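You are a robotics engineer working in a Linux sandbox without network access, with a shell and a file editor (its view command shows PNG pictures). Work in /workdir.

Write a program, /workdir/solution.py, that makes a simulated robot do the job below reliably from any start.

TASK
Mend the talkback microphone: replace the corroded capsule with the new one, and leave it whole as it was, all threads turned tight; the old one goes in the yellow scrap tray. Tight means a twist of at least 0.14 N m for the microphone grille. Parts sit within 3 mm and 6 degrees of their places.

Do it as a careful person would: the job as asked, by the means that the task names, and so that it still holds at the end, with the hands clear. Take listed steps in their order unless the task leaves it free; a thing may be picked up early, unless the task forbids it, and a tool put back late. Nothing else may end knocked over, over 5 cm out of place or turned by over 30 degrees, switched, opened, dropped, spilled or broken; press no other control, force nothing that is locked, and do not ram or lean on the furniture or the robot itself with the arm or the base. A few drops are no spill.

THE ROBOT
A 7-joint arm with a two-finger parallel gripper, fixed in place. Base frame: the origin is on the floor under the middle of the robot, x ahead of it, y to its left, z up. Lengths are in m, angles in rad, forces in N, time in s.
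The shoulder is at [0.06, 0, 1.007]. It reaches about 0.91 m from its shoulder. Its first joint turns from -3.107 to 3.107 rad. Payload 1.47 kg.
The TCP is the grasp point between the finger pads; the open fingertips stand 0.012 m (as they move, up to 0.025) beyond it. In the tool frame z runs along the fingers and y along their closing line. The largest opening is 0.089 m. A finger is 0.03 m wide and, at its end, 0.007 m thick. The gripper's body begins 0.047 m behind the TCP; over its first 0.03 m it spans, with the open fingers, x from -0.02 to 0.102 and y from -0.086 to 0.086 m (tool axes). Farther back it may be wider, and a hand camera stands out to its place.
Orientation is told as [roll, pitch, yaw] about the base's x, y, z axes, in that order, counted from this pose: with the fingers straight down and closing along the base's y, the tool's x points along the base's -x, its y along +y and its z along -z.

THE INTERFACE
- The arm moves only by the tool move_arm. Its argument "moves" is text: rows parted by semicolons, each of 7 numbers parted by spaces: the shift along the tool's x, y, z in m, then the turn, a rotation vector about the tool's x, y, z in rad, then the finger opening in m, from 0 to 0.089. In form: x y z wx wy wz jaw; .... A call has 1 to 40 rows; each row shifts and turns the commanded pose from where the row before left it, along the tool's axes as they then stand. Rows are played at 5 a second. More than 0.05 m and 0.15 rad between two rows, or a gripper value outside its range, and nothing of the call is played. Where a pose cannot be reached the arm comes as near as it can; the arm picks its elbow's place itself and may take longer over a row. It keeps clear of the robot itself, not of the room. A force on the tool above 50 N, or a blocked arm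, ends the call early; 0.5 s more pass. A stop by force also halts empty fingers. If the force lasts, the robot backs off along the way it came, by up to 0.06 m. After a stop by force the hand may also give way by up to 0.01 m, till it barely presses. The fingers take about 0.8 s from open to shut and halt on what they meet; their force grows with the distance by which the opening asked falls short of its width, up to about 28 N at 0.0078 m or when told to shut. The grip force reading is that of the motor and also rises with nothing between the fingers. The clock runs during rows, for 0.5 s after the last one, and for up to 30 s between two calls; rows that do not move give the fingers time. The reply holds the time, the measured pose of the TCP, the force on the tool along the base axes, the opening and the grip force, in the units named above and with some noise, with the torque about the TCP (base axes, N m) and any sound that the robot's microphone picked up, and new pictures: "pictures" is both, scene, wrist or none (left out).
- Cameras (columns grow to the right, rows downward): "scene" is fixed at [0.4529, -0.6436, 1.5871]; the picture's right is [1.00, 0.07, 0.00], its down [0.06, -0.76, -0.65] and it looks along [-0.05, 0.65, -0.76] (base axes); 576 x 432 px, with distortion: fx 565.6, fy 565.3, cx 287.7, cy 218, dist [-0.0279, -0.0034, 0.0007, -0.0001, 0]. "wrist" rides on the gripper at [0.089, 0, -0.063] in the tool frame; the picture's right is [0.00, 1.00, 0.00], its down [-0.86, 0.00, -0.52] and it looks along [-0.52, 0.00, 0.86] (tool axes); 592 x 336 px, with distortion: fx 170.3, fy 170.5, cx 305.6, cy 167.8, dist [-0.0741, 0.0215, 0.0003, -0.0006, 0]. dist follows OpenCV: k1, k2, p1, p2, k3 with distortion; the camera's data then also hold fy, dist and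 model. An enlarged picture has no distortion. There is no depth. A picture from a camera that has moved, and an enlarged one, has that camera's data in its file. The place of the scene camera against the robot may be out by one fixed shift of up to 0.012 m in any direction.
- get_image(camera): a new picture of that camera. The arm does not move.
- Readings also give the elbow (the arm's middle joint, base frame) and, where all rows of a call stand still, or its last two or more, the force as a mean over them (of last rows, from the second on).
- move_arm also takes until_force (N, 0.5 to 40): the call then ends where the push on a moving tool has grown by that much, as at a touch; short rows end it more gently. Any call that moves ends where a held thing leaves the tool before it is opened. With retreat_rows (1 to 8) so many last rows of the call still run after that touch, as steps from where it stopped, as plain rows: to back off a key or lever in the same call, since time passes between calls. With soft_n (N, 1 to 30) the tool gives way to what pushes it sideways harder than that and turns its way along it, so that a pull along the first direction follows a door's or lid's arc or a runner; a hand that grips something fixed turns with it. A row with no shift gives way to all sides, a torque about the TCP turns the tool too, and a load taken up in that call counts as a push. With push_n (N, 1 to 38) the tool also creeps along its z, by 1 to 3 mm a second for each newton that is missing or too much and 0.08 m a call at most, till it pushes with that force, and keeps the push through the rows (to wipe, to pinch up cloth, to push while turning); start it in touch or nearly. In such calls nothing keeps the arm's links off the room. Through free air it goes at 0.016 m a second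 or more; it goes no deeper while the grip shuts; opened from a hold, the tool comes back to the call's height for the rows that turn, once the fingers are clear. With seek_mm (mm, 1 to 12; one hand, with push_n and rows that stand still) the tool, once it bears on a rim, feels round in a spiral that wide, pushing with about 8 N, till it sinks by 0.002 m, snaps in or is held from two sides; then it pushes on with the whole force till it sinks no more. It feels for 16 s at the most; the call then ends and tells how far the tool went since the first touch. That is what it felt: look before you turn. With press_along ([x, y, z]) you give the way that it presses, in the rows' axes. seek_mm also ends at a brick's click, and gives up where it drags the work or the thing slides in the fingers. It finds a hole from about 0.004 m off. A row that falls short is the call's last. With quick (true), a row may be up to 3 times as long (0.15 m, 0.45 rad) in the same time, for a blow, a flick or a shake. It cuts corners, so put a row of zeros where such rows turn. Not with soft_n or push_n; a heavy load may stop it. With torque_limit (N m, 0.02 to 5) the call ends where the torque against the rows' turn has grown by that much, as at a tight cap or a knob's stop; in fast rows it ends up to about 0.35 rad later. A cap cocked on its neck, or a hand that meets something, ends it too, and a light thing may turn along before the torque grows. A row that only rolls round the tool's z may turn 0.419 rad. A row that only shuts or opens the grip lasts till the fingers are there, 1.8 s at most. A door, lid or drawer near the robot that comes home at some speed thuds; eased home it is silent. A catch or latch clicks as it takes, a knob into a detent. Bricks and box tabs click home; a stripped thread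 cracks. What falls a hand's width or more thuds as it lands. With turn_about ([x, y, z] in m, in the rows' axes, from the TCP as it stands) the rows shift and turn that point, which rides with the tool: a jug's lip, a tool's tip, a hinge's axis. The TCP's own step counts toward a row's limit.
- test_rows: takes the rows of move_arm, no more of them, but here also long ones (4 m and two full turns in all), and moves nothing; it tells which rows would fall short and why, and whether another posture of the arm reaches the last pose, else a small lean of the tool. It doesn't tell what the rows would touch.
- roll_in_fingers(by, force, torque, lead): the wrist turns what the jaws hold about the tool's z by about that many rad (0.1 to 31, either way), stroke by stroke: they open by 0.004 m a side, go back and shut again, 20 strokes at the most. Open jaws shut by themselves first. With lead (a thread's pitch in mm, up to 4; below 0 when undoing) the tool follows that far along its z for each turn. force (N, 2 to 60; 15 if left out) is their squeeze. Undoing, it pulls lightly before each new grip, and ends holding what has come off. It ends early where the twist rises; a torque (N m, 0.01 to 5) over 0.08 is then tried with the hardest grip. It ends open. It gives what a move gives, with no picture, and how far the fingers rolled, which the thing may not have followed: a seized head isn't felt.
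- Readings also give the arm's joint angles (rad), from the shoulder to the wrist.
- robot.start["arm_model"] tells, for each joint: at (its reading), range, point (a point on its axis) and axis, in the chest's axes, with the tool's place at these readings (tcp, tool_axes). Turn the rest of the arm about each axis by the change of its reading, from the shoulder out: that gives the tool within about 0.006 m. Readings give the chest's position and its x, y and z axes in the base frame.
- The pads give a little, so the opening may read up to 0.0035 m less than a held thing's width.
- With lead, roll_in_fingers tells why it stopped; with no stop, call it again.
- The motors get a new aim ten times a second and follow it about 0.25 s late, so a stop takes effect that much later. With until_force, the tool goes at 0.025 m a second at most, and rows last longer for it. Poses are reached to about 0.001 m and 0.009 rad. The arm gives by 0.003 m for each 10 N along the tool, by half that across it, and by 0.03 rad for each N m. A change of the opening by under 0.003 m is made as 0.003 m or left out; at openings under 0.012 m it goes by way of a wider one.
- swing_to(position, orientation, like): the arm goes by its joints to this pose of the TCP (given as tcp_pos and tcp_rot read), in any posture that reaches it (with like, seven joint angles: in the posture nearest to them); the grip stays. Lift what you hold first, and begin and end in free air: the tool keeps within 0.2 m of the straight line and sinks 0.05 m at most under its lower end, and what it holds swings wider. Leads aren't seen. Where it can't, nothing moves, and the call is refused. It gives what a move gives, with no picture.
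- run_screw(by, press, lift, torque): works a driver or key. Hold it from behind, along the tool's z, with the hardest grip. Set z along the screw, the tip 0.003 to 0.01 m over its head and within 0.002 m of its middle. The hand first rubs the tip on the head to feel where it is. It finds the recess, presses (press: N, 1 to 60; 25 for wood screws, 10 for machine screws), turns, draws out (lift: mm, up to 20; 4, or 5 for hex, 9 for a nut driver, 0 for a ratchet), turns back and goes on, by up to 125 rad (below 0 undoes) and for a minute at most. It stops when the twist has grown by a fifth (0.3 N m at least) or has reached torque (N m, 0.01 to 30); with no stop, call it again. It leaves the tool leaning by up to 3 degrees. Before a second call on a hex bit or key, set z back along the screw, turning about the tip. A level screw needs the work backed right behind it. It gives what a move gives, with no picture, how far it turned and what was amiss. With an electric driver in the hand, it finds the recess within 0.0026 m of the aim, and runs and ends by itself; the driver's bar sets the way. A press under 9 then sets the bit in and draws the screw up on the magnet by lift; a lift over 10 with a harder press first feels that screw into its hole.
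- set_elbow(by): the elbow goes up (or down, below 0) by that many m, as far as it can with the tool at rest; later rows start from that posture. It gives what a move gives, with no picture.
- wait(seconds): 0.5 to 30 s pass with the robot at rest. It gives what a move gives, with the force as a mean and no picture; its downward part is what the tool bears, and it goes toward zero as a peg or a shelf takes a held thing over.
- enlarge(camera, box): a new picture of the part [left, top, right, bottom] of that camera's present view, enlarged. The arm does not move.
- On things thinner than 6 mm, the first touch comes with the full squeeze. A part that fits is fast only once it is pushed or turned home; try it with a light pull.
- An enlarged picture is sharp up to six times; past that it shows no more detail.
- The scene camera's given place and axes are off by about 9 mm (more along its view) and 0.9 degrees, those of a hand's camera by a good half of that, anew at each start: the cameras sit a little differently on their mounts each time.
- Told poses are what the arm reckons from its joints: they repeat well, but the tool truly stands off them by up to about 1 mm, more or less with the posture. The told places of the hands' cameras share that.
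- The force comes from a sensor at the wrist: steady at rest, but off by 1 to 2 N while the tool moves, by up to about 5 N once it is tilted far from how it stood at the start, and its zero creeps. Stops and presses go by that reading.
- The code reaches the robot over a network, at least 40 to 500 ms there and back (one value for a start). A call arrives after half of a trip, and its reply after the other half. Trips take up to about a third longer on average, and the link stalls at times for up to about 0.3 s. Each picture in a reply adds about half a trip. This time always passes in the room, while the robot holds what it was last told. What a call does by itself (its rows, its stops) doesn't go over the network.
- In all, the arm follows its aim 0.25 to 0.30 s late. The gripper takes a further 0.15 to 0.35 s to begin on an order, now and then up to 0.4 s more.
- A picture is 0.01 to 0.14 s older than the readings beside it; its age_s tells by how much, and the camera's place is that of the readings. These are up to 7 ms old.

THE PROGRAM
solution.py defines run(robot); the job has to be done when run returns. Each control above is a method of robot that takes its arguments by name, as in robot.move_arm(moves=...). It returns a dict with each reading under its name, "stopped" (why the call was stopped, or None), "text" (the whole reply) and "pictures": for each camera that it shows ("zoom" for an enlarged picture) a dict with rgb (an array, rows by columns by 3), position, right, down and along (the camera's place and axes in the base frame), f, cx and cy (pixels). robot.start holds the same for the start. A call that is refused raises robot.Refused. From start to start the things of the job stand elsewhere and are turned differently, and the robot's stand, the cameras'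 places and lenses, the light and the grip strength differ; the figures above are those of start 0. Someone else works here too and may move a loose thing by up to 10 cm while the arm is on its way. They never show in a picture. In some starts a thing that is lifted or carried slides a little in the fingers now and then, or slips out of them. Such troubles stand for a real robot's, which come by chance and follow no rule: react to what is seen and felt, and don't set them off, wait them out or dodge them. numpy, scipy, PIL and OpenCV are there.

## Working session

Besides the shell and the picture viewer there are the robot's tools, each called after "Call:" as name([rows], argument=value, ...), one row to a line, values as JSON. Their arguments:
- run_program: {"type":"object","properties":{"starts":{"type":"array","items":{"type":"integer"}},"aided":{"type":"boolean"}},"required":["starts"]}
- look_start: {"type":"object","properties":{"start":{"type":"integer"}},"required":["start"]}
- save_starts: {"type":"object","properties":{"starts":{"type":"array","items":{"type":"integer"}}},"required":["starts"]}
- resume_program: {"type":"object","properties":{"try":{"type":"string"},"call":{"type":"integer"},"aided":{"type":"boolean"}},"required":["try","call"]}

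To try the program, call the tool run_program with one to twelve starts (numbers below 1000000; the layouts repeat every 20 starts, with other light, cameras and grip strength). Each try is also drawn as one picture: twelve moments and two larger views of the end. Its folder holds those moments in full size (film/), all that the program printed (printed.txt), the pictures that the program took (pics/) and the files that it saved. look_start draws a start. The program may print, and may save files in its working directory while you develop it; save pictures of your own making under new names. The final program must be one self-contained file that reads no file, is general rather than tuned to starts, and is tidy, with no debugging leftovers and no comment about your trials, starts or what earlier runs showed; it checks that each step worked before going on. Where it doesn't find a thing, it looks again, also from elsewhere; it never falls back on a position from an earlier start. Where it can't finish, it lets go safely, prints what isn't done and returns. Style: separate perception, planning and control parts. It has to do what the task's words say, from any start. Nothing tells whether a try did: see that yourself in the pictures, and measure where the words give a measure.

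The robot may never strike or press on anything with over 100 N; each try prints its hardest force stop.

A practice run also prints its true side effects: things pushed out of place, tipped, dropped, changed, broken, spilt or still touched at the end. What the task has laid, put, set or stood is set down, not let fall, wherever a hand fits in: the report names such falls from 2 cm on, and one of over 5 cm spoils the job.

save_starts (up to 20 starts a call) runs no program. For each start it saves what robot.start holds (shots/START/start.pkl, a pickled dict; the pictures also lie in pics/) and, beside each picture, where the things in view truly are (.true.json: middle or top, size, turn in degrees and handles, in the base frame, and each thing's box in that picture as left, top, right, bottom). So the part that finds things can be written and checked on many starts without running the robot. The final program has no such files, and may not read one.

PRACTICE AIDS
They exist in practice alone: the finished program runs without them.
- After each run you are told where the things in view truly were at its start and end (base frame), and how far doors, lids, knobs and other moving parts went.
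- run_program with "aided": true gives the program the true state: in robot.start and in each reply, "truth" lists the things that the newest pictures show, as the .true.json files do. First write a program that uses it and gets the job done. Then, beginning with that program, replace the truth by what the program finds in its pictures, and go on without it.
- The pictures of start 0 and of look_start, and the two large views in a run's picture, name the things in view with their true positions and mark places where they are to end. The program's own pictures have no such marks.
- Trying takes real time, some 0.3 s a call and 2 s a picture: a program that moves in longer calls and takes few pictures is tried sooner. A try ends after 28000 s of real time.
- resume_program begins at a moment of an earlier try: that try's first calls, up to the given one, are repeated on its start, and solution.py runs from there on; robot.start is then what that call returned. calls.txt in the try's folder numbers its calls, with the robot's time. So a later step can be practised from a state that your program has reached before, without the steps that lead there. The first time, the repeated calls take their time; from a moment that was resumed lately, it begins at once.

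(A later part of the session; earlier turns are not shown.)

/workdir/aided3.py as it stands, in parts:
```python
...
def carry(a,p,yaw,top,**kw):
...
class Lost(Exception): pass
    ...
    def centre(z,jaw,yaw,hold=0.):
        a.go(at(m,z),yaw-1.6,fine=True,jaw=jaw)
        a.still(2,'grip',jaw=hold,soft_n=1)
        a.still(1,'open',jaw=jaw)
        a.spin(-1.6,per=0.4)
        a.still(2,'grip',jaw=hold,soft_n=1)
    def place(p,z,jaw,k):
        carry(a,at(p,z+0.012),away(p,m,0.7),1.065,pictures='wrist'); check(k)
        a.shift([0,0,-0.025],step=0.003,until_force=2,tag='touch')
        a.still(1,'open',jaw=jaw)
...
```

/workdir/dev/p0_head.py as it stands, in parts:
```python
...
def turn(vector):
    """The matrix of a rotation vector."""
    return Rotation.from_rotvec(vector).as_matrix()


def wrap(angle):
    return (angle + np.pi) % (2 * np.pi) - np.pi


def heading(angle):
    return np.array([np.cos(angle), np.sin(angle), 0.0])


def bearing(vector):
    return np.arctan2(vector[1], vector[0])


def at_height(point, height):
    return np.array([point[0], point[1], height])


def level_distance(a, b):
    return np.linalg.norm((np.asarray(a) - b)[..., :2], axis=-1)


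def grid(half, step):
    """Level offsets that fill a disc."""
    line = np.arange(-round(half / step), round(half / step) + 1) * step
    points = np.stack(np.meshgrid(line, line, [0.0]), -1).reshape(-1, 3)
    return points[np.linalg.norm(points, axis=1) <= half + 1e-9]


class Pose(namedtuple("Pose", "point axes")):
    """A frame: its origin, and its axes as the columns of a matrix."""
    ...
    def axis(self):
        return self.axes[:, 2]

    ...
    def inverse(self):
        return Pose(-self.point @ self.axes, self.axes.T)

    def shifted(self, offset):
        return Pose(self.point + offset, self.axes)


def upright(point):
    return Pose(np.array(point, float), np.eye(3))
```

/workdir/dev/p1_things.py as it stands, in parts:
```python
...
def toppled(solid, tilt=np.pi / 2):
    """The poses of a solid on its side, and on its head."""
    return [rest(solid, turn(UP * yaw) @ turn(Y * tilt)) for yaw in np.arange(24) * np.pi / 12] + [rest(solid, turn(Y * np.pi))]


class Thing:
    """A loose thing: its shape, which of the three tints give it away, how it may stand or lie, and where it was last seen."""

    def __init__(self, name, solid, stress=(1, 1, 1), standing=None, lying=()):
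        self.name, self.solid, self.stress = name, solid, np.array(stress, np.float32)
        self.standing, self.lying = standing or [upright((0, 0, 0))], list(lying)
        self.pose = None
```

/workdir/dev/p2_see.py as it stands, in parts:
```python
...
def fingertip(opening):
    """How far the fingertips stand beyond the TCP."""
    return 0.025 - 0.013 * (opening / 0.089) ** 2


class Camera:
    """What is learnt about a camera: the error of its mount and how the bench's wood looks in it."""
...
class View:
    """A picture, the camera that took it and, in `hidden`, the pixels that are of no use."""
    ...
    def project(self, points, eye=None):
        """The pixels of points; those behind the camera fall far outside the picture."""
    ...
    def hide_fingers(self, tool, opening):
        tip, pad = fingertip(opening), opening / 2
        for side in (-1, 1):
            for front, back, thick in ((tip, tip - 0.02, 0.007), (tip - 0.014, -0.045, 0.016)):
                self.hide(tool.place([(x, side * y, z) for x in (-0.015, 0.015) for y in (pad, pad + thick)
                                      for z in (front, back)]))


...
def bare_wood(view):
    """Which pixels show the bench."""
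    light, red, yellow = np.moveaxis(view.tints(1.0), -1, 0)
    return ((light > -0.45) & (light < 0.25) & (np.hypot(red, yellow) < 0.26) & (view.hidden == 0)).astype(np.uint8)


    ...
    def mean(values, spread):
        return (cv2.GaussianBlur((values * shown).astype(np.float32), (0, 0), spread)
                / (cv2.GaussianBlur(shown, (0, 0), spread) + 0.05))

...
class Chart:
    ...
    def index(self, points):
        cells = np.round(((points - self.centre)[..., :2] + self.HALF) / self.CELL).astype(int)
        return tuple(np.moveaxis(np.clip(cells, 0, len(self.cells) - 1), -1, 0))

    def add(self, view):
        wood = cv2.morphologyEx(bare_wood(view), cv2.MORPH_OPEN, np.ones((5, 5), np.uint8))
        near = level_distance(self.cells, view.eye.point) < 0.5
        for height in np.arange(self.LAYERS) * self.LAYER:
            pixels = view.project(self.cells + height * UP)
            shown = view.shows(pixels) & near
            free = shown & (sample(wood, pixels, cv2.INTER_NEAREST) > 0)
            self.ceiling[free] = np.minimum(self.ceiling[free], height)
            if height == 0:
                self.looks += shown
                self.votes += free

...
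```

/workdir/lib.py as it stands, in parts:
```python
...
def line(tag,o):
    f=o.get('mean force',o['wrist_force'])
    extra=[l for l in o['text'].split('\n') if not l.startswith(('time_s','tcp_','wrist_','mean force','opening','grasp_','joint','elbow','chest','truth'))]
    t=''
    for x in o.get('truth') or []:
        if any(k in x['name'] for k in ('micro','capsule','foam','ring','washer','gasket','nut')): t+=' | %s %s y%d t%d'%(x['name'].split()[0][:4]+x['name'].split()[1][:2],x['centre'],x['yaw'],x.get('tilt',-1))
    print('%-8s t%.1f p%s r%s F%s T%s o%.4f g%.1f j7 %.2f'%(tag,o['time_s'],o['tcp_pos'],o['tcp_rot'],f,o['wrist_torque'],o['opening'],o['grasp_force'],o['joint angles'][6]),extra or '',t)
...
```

View /workdir/tmp/s2.png

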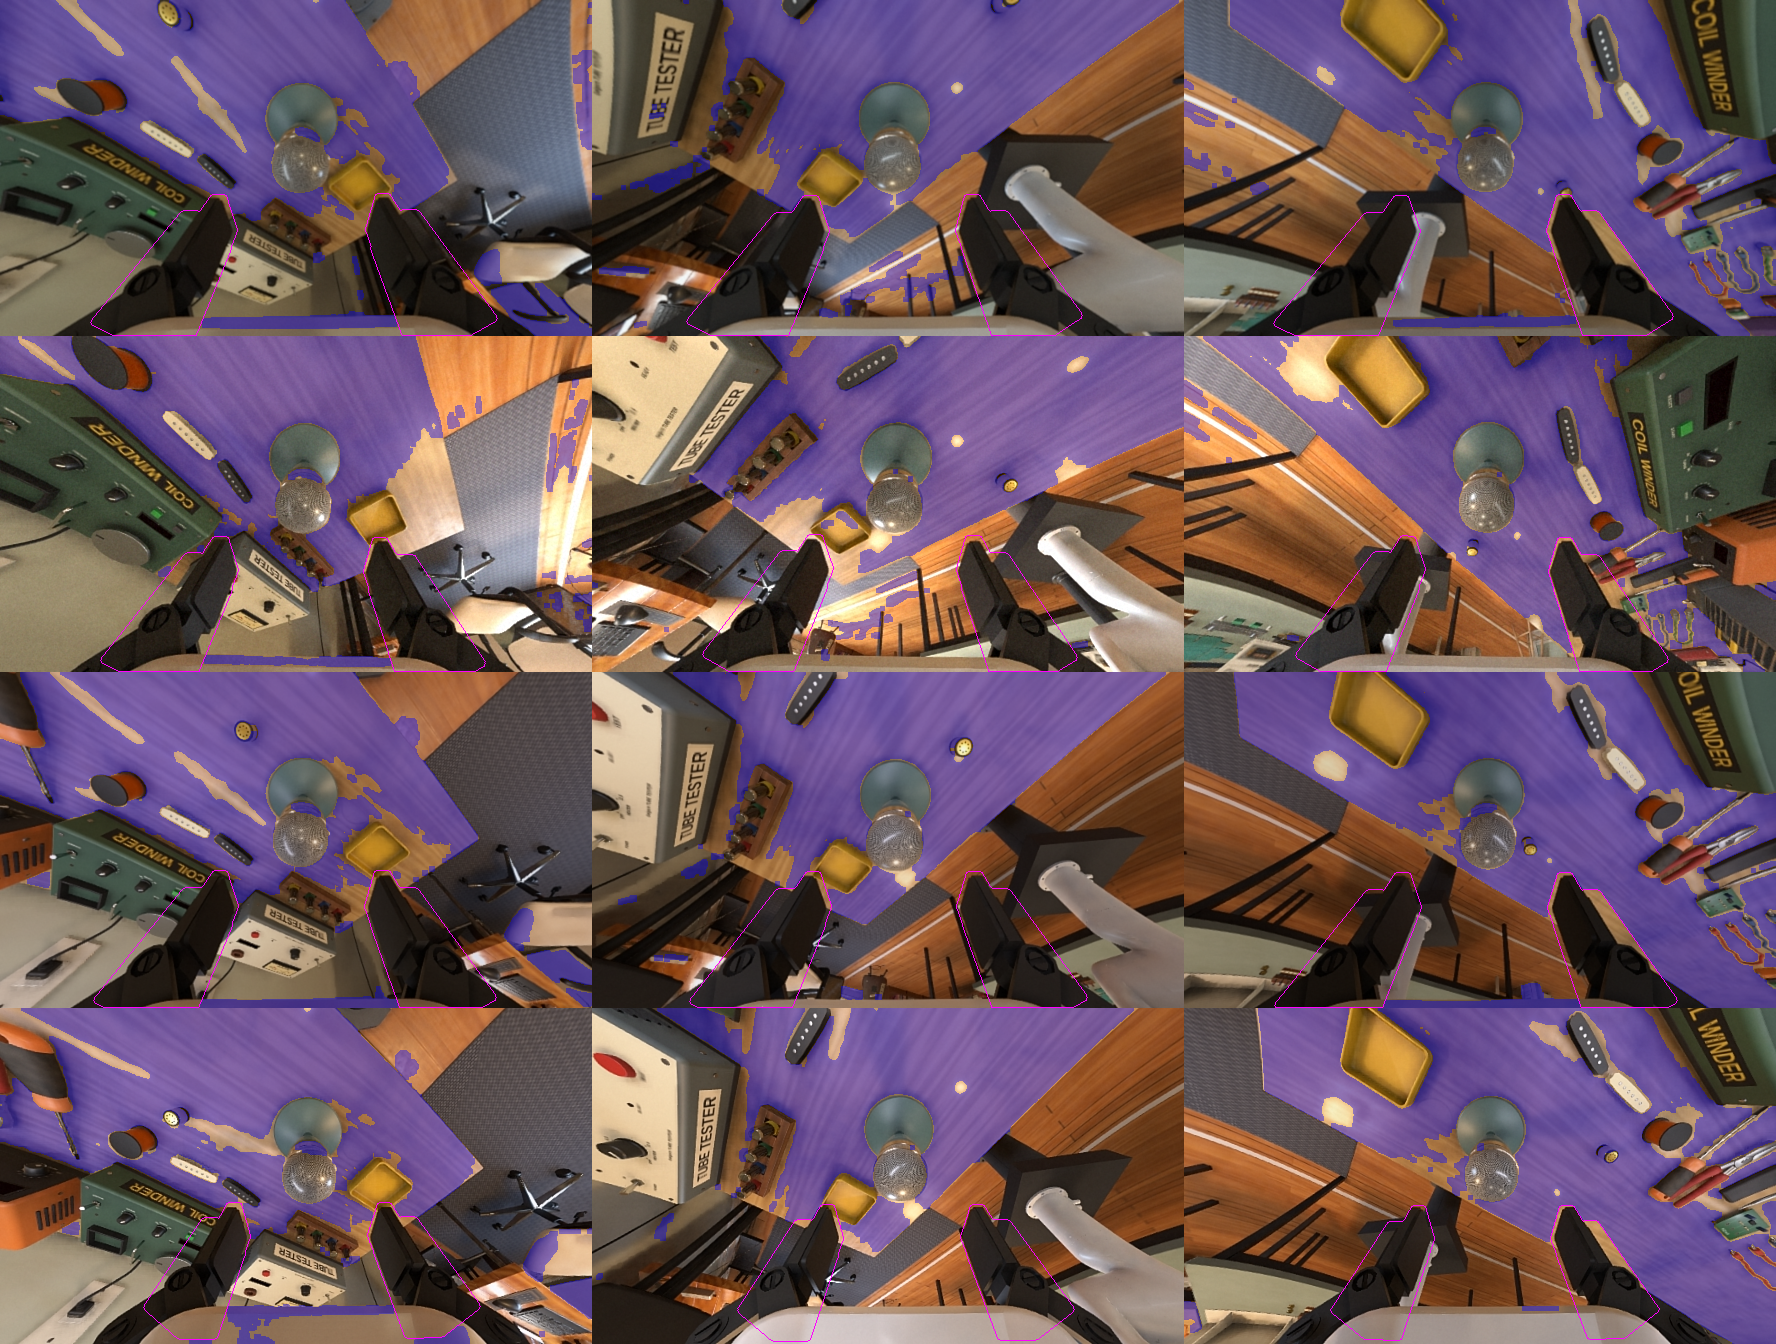

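```bash
cd /workdir; python - <<'E'
p='dev/p2_see.py'; s=open(p).read()
s=s.replace('''    return ((light > -0.45) & (light < 0.25) & (np.hypot(red, yellow) < 0.26) & (view.hidden == 0)).astype(np.uint8)''',
'''    wood = (light > -0.45) & (light < 0.25) & (np.hypot(red - 0.04, yellow - 0.07) < 0.33) & (view.hidden == 0)
    wood = cv2.morphologyEx(wood.astype(np.uint8), cv2.MORPH_OPEN, np.ones((5, 5), np.uint8))
    _, patches, sizes, _ = cv2.connectedComponentsWithStats(wood)
    return wood * (sizes[patches, cv2.CC_STAT_AREA] > 0.015 * wood.size)''')
s=s.replace('''    """Which pixels show the bench."""''','''    """Which pixels show the bench: large patches of its colour."""''')
s=s.replace('''        wood = cv2.morphologyEx(bare_wood(view), cv2.MORPH_OPEN, np.ones((5, 5), np.uint8))
''','''        wood = bare_wood(view)
''')
open(p,'w').write(s)
p='dev/p1_things.py'; s=open(p).read()
i=s.index('class Thing:')
s=s[:i]+'''class Thing:
    """A thing of the job and its last known pose. `stress` weighs the three tints by how well they
    give it away; `standing` and `lying` are the ways in which it may rest on the bench."""

    def __init__(self, name, solid, stress=(1, 1, 1), standing=None, lying=()):
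        self.name, self.solid, self.stress = name, solid, np.array(stress, np.float32)
        self.standing, self.lying = standing or [upright((0, 0, 0))], list(lying)
        self.pose = None

    @property
    def middle(self):
        return self.solid.middle(self.pose)

    @property
    def hull(self):
        return self.pose.place(self.solid.hull)


class Part(Thing):
    """A part of the microphone. Its foot belongs at the height `seat` above the bench, and the
    microphone with this part uppermost is the solid `crowned`."""

    def __init__(self, name, solid, seat, crowned, stress=(1, 1, 1), soft=False):
        super().__init__(name, solid, stress, lying=toppled(solid))
        self.seat, self.crowned, self.soft = seat, crowned, soft
        self.top, self.width = seat + solid.height, 2 * solid.radius
'''
open(p,'w').write(s)
E
cat > dev/p3_plan.py <<'E'


# ---------------------------------------------------------------------------------------------
# Planning
# ---------------------------------------------------------------------------------------------

ARM_ROOT = np.array([0.06, 0.0, 1.007])
FINGERS_DOWN = np.diag([-1.0, 1.0, -1.0])
PITCHES = (0.0, 0.35, -0.35, 0.7, 1.0)
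TIP_GAP = 0.0035


def hand(point, yaw, pitch=0.0):
    """A pose of the tool. A pitch above zero raises the camera."""
    return Pose(np.array(point, float), turn(UP * yaw) @ turn(Y * pitch) @ FINGERS_DOWN)


def attitude(tool):
    """The yaw and the pitch of the tool."""
    return wrap(bearing(tool.axes[:, 1]) - np.pi / 2), np.arcsin(tool.axes[2, 0])


def yaw_for(point, wrist):
    """The yaw over a point at which the last joint stands at about the angle `wrist`."""
    return bearing(point - ARM_ROOT) + np.pi - wrist


def in_reach(tool):
    arm = tool.point - 0.247 * tool.axis - ARM_ROOT
    along = arm @ tool.axis
    return np.hypot(along, np.linalg.norm(arm - along * tool.axis) - 0.076) < 0.641


def drawn_in(tool):
    """The pose, brought toward the robot as far as it takes to reach it."""
    while not in_reach(tool) and level_distance(tool.point, ARM_ROOT) > 0.2:
        tool = tool.shifted(-0.002 * heading(bearing(tool.point - ARM_ROOT)))
    return tool


def descent(tool, height):
    """The way down to a pose from a height: upright, or along the edge of the arm's reach."""
    rise = max(height - tool.point[2], 0.0)
    return [drawn_in(tool.shifted(UP * z)) for z in np.linspace(rise, 0, int(np.ceil(rise / 0.02)) + 1)]


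def crossover(start, wrist, goal):
    """The way between two poses in free air, turning the way round that the last joint has room for."""
    (yaw, pitch), (goal_yaw, goal_pitch) = attitude(start), attitude(goal)
    swing = wrap(bearing(goal.point - ARM_ROOT) - bearing(start.point - ARM_ROOT))
    spin = min(wrap(goal_yaw - yaw) + 2 * np.pi * np.arange(-1, 2), key=lambda spin: abs(wrist + swing - spin))
    count = int(max(np.linalg.norm(goal.point - start.point) / 0.025, (abs(spin) + abs(goal_pitch - pitch)) / 0.13)) + 1
    return [drawn_in(hand(start.point + share * (goal.point - start.point), yaw + share * spin,
                          pitch + share * (goal_pitch - pitch))) for share in np.arange(1, count + 1) / count]


def hand_points(opening):
    """Points on the outside of the fingers, knuckles, body, camera and wrist, in the tool's frame."""
    pad, tip = opening / 2, fingertip(opening)
    blocks = [((-0.015, 0.015), (pad, pad + 0.007), (tip, tip - 0.014)),
              ((-0.015, 0, 0.015), (pad + 0.016,), (tip - 0.02, -0.02)),
              ((-0.018, 0.018), (pad + 0.02, pad + 0.042), (-0.04, -0.07)),
              ((-0.035, 0, 0.035), (0, 0.03, 0.06), (-0.07, -0.11)),
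              ((0.04, 0.07, 0.102), (0, 0.025), (-0.047, -0.08, -0.12)),
              ((-0.06,), (0, 0.03), (-0.08, -0.12)),
              ((-0.05, 0, 0.05), (0, 0.05), (-0.16, -0.2, -0.25, -0.3))]
    return np.array([(x, side * y, z) for xs, ys, zs in blocks for x in xs for y in ys for z in zs for side in (-1, 1)])


class Room:
    """How far it is, layer by layer, to whatever stands on the bench."""

    def __init__(self, chart, things):
        self.chart = chart
        heights = chart.heights(things)
        self.gaps = np.stack([self.distances(heights < layer * chart.LAYER + 0.005) for layer in range(chart.LAYERS + 1)])
        self.elbow_room = self.distances(chart.bare & (heights == 0))

    def distances(self, free):
        return cv2.distanceTransform(free.astype(np.uint8), cv2.DIST_L2, 5) * self.chart.CELL

    def clearance(self, points):
        layer = np.clip((points[..., 2] - self.chart.centre[2] - 0.006) / self.chart.LAYER, 0, self.chart.LAYERS)
        return self.gaps[(layer.astype(int), *self.chart.index(points))]

    def best(self, options, opening, height):
        """Of tool poses with their costs, the cheapest once cramped ways down are charged for."""
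        points = hand_points(opening)

        def price(option):
            gaps = np.minimum(self.clearance(np.array([pose.place(points) for pose in descent(option[1], height)])), 0.04)
            return option[0] + 30 * (0.04 - gaps.min()) + 100 * (0.04 - gaps.mean()) + 10 * (gaps.min() < 0.008)

        options = [option for option in options if in_reach(option[1].shifted(0.025 * UP))]
        return min(options, key=price)[1] if options else None

    def parking_places(self, microphone, count=4):
        """Roomy places on bare bench in easy reach, near the microphone but clear of it."""
        cells = self.chart.cells
        apart, reach = level_distance(cells, microphone), level_distance(cells, ARM_ROOT)
        merit = np.minimum(self.elbow_room, 0.08) - 0.15 * apart
        merit[(apart < 0.13) | (reach > 0.62) | (reach < 0.3) | (self.elbow_room < 0.035)] = -np.inf
        places = []
        while len(places) < count and np.isfinite(merit.max()):
            places.append(cells[np.unravel_index(merit.argmax(), merit.shape)])
            merit[level_distance(cells, places[-1]) < 0.05] = -np.inf
        return places


def easy_yaws(point):
    """Yaws over a point with their costs, which grow toward the ends of the last joint's range."""
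    return [(0.02 * wrist ** 2, yaw_for(point, wrist)) for wrist in np.linspace(-2.4, 2.4, 17)]


def righting(grip):
    """The pitch that stands a held thing most nearly upright, and the lean that is left."""
    wanted = np.arctan2(grip.axis[0], -grip.axis[2])
    pitch = np.clip(wanted, min(PITCHES), max(PITCHES))
    return pitch, abs(wanted - pitch)


def grasps(part, to_stand):
    """Deep grasps across a part that rests on the bench, with their costs. If it is to stand
    afterwards, those are cheap from which it can be stood upright."""
    floor = part.hull[:, 2].min()
    on_end = abs(part.pose.axis[2]) > 0.9
    yaws = easy_yaws(part.middle) if on_end else [
        (3.0 * (abs(wrap(yaw_for(part.middle, yaw))) > 2.6), yaw) for yaw in bearing(part.pose.axis) + np.array([0, np.pi])]
    pad = grid(0.021, 0.003)[:, [0, 2, 1]]
    pad = pad[np.abs(pad).max(1) < 0.016] + (0, 0, fingertip(part.width) - 0.015)
    for cost, yaw in yaws:
        for pitch in PITCHES:
            tool = hand((0, 0, 0), yaw, pitch)
            tool = tool.shifted(UP * (floor + TIP_GAP - tool.place(pad)[:, 2].min()))
            low = tool.place(pad)[tool.place(pad)[:, 2] < part.middle[2] + 0.004]
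            tool = tool.shifted(at_height(part.middle - low.mean(0), 0))
            lean = righting(tool.inverse().carry(part.pose))[1]
            yield cost + 2 * (pitch != 0) + abs(pitch) + 20 * to_stand * max(lean - 0.3, 0), tool


def set_downs(part, grip, place, pitches):
    """Tool poses, with their costs, at which a held part or else the fingers just touch a place."""
    for cost, yaw in easy_yaws(place):
        for pitch in pitches:
            tool = hand((0, 0, 0), yaw, pitch)
            held = tool.carry(grip)
            lowest = min(held.place(part.solid.hull)[:, 2].min(), tool.place(hand_points(part.width))[:, 2].min())
            yield cost + 3 * abs(pitch - pitches[0]), tool.shifted(place - at_height(part.solid.middle(held), lowest))


def lookouts(chart, centre, count):
    """Places over bare bench from which to look for a thing, spreading out from a centre."""
    cells = chart.cells[chart.bare & (level_distance(chart.cells, ARM_ROOT) < 0.62)
                        & (level_distance(chart.cells, ARM_ROOT) > 0.3)]
    places = []
    while len(places) < count and len(cells):
        places.append(cells[level_distance(cells, centre).argmin()])
        cells = cells[level_distance(cells, places[-1]) > 0.16]
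    return places
E
cat > dev/p4_control.py <<'E'


# ---------------------------------------------------------------------------------------------
# Control
# ---------------------------------------------------------------------------------------------

WIDEST = 0.089
STILL = (0.0,) * 6


class Setback(Exception):
    """A step did not work out; it may on another try."""


def require(condition, trouble):
    if not condition:
        raise Setback(trouble)


class Arm:
    """Moves the arm and the fingers, and keeps the newest readings."""

    def __init__(self, robot):
        self.robot = robot
        self.jaw = min(robot.start["opening"], WIDEST)
        self.sounds = ""
        self.dropped = False
        self._read(robot.start)

    def _read(self, reply):
        self.tool = Pose(np.array(reply["tcp_pos"], float),
                         Rotation.from_euler("xyz", reply["tcp_rot"]).as_matrix() @ FINGERS_DOWN)
        self.lift = reply.get("mean force", reply["wrist_force"])[2]
        self.twist = reply["wrist_torque"][2]
        self.opening, self.squeeze = reply["opening"], reply["grasp_force"]
        self.wrist = reply["joint angles"][6]
        self.stop = reply["stopped"]
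        self.sounds += "".join(line for line in reply["text"].splitlines() if line.startswith("heard"))

    def play(self, rows, **options):
        """Plays rows of shifts and turns, and tells whether they ran to their end."""
        for first in range(0, len(rows), 40):
            moves = "; ".join(" ".join(f"{value:.6f}" for value in (*row, self.jaw)) for row in rows[first:first + 40])
            self._read(self.robot.move_arm(moves=moves, **options))
            if self.stop:
                if "left the tool" in self.stop:
                    self.dropped = True
                    raise Setback("the part slipped out of the fingers")
                return False
        return True

    def rows_along(self, path, step):
        rows, last = [], self.tool
        for pose in path:
            change = last.inverse().carry(pose)
            spin = Rotation.from_matrix(change.axes).as_rotvec()
            count = int(max(np.linalg.norm(change.point) / step, np.linalg.norm(spin) / 0.14)) + 1
            rows += [(*change.point / count @ turn(spin * i / count), *spin / count) for i in range(count)]
            last = pose
        return rows

    def follow(self, path, step):
        require(self.play(self.rows_along(path, step)), f"the arm was stopped ({self.stop})")
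        miss = self.tool.inverse().carry(path[-1])
        require(np.linalg.norm(miss.point) < 0.012 and miss.lean < 0.1, "the arm fell short")

    def rise(self, height):
        if self.tool.point[2] < height - 0.005:
            self.follow(descent(self.tool, height)[-2::-1], 0.021)

    def travel(self, goal, height):
        """Goes up to the height, across, and down to the goal."""
        self.rise(height)
        down = descent(goal, height)
        self.follow(crossover(self.tool, self.wrist, down[0]), 0.04)
        if len(down) > 1:
            self.follow(down[1:], 0.011)

    def settle(self, goal):
        """Takes up a nearby pose exactly; the arm needs a short run-up for that."""
        for _ in range(3):
            self.follow([goal.shifted(0.004 * UP), goal], 0.006)
            if level_distance(self.tool.point, goal.point) < 0.0003:
                break

    def lower(self, goal, force):
        """Goes down to a pose, and tells whether it touched something on the way."""
        for _ in range(3):
            before = self.tool.point[2]
            if self.play(self.rows_along(descent(goal, before)[1:] or [goal], 0.0045), until_force=force):
                return False
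            if before - self.tool.point[2] < 0.001:
                break
        return True

    def nudge(self, rise=0.0, roll=0.0):
        """A small move up and about the tool's axis, then a rest to take the force."""
        self.play([(0, 0, -rise, 0, 0, roll)] + [STILL] * 3)

    def roll(self, angle, step, **options):
        """Turns about the tool's axis, clockwise from above, and tells whether it got all the way."""
        count = int(abs(angle) / step) + 1
        return self.play([(0, 0, 0, 0, 0, angle / count)] * count, **options)

    def press(self, force, **options):
        self.play([STILL] * 8, push_n=force, **options)

    def set_jaw(self, opening, **options):
        self.jaw = min(opening, WIDEST)
        self.play([STILL] * 2, **options)


class Eyes:
    """Takes pictures with the two cameras."""

    def __init__(self, robot, arm):
        self.robot, self.arm = robot, arm
        self.wrist, self.room = Camera(), Camera()
        pictures = robot.start["pictures"]
        self.first = [View(pictures["scene"], self.room), self._from_wrist(pictures["wrist"])]
        self.finder = self.first[1]
        self.seat = arm.tool.inverse().carry(self.finder.told)

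    def _from_wrist(self, picture):
        view = View(picture, self.wrist)
        view.hide_fingers(self.arm.tool, self.arm.opening)
        return view

    def scene(self):
        return View(self.robot.get_image(camera="scene")["pictures"]["scene"], self.room)

    def wide(self):
        return self._from_wrist(self.robot.get_image(camera="wrist")["pictures"]["wrist"])

    def close_up(self, points, margin):
        """An enlarged picture from the wrist of some points and a margin round them."""
        eye = self.arm.tool.carry(self.seat).carry(self.wrist.mount)
        pixels = self.finder.project(points, eye)
        low, high = pixels.min(0), pixels.max(0)
        half = (high - low) / 2 + margin * self.finder.focal / np.linalg.norm(points.mean(0) - eye.point)
        half = np.clip(half, 28, self.finder.size / 2 - 1)
        middle = np.clip((low + high) / 2, half, self.finder.size - 1 - half)
        box = [int(value) for value in (*middle - half, *middle + half)]
        return self._from_wrist(self.robot.enlarge(camera="wrist", box=box)["pictures"]["zoom"])
E
```

```text
(no output)
```

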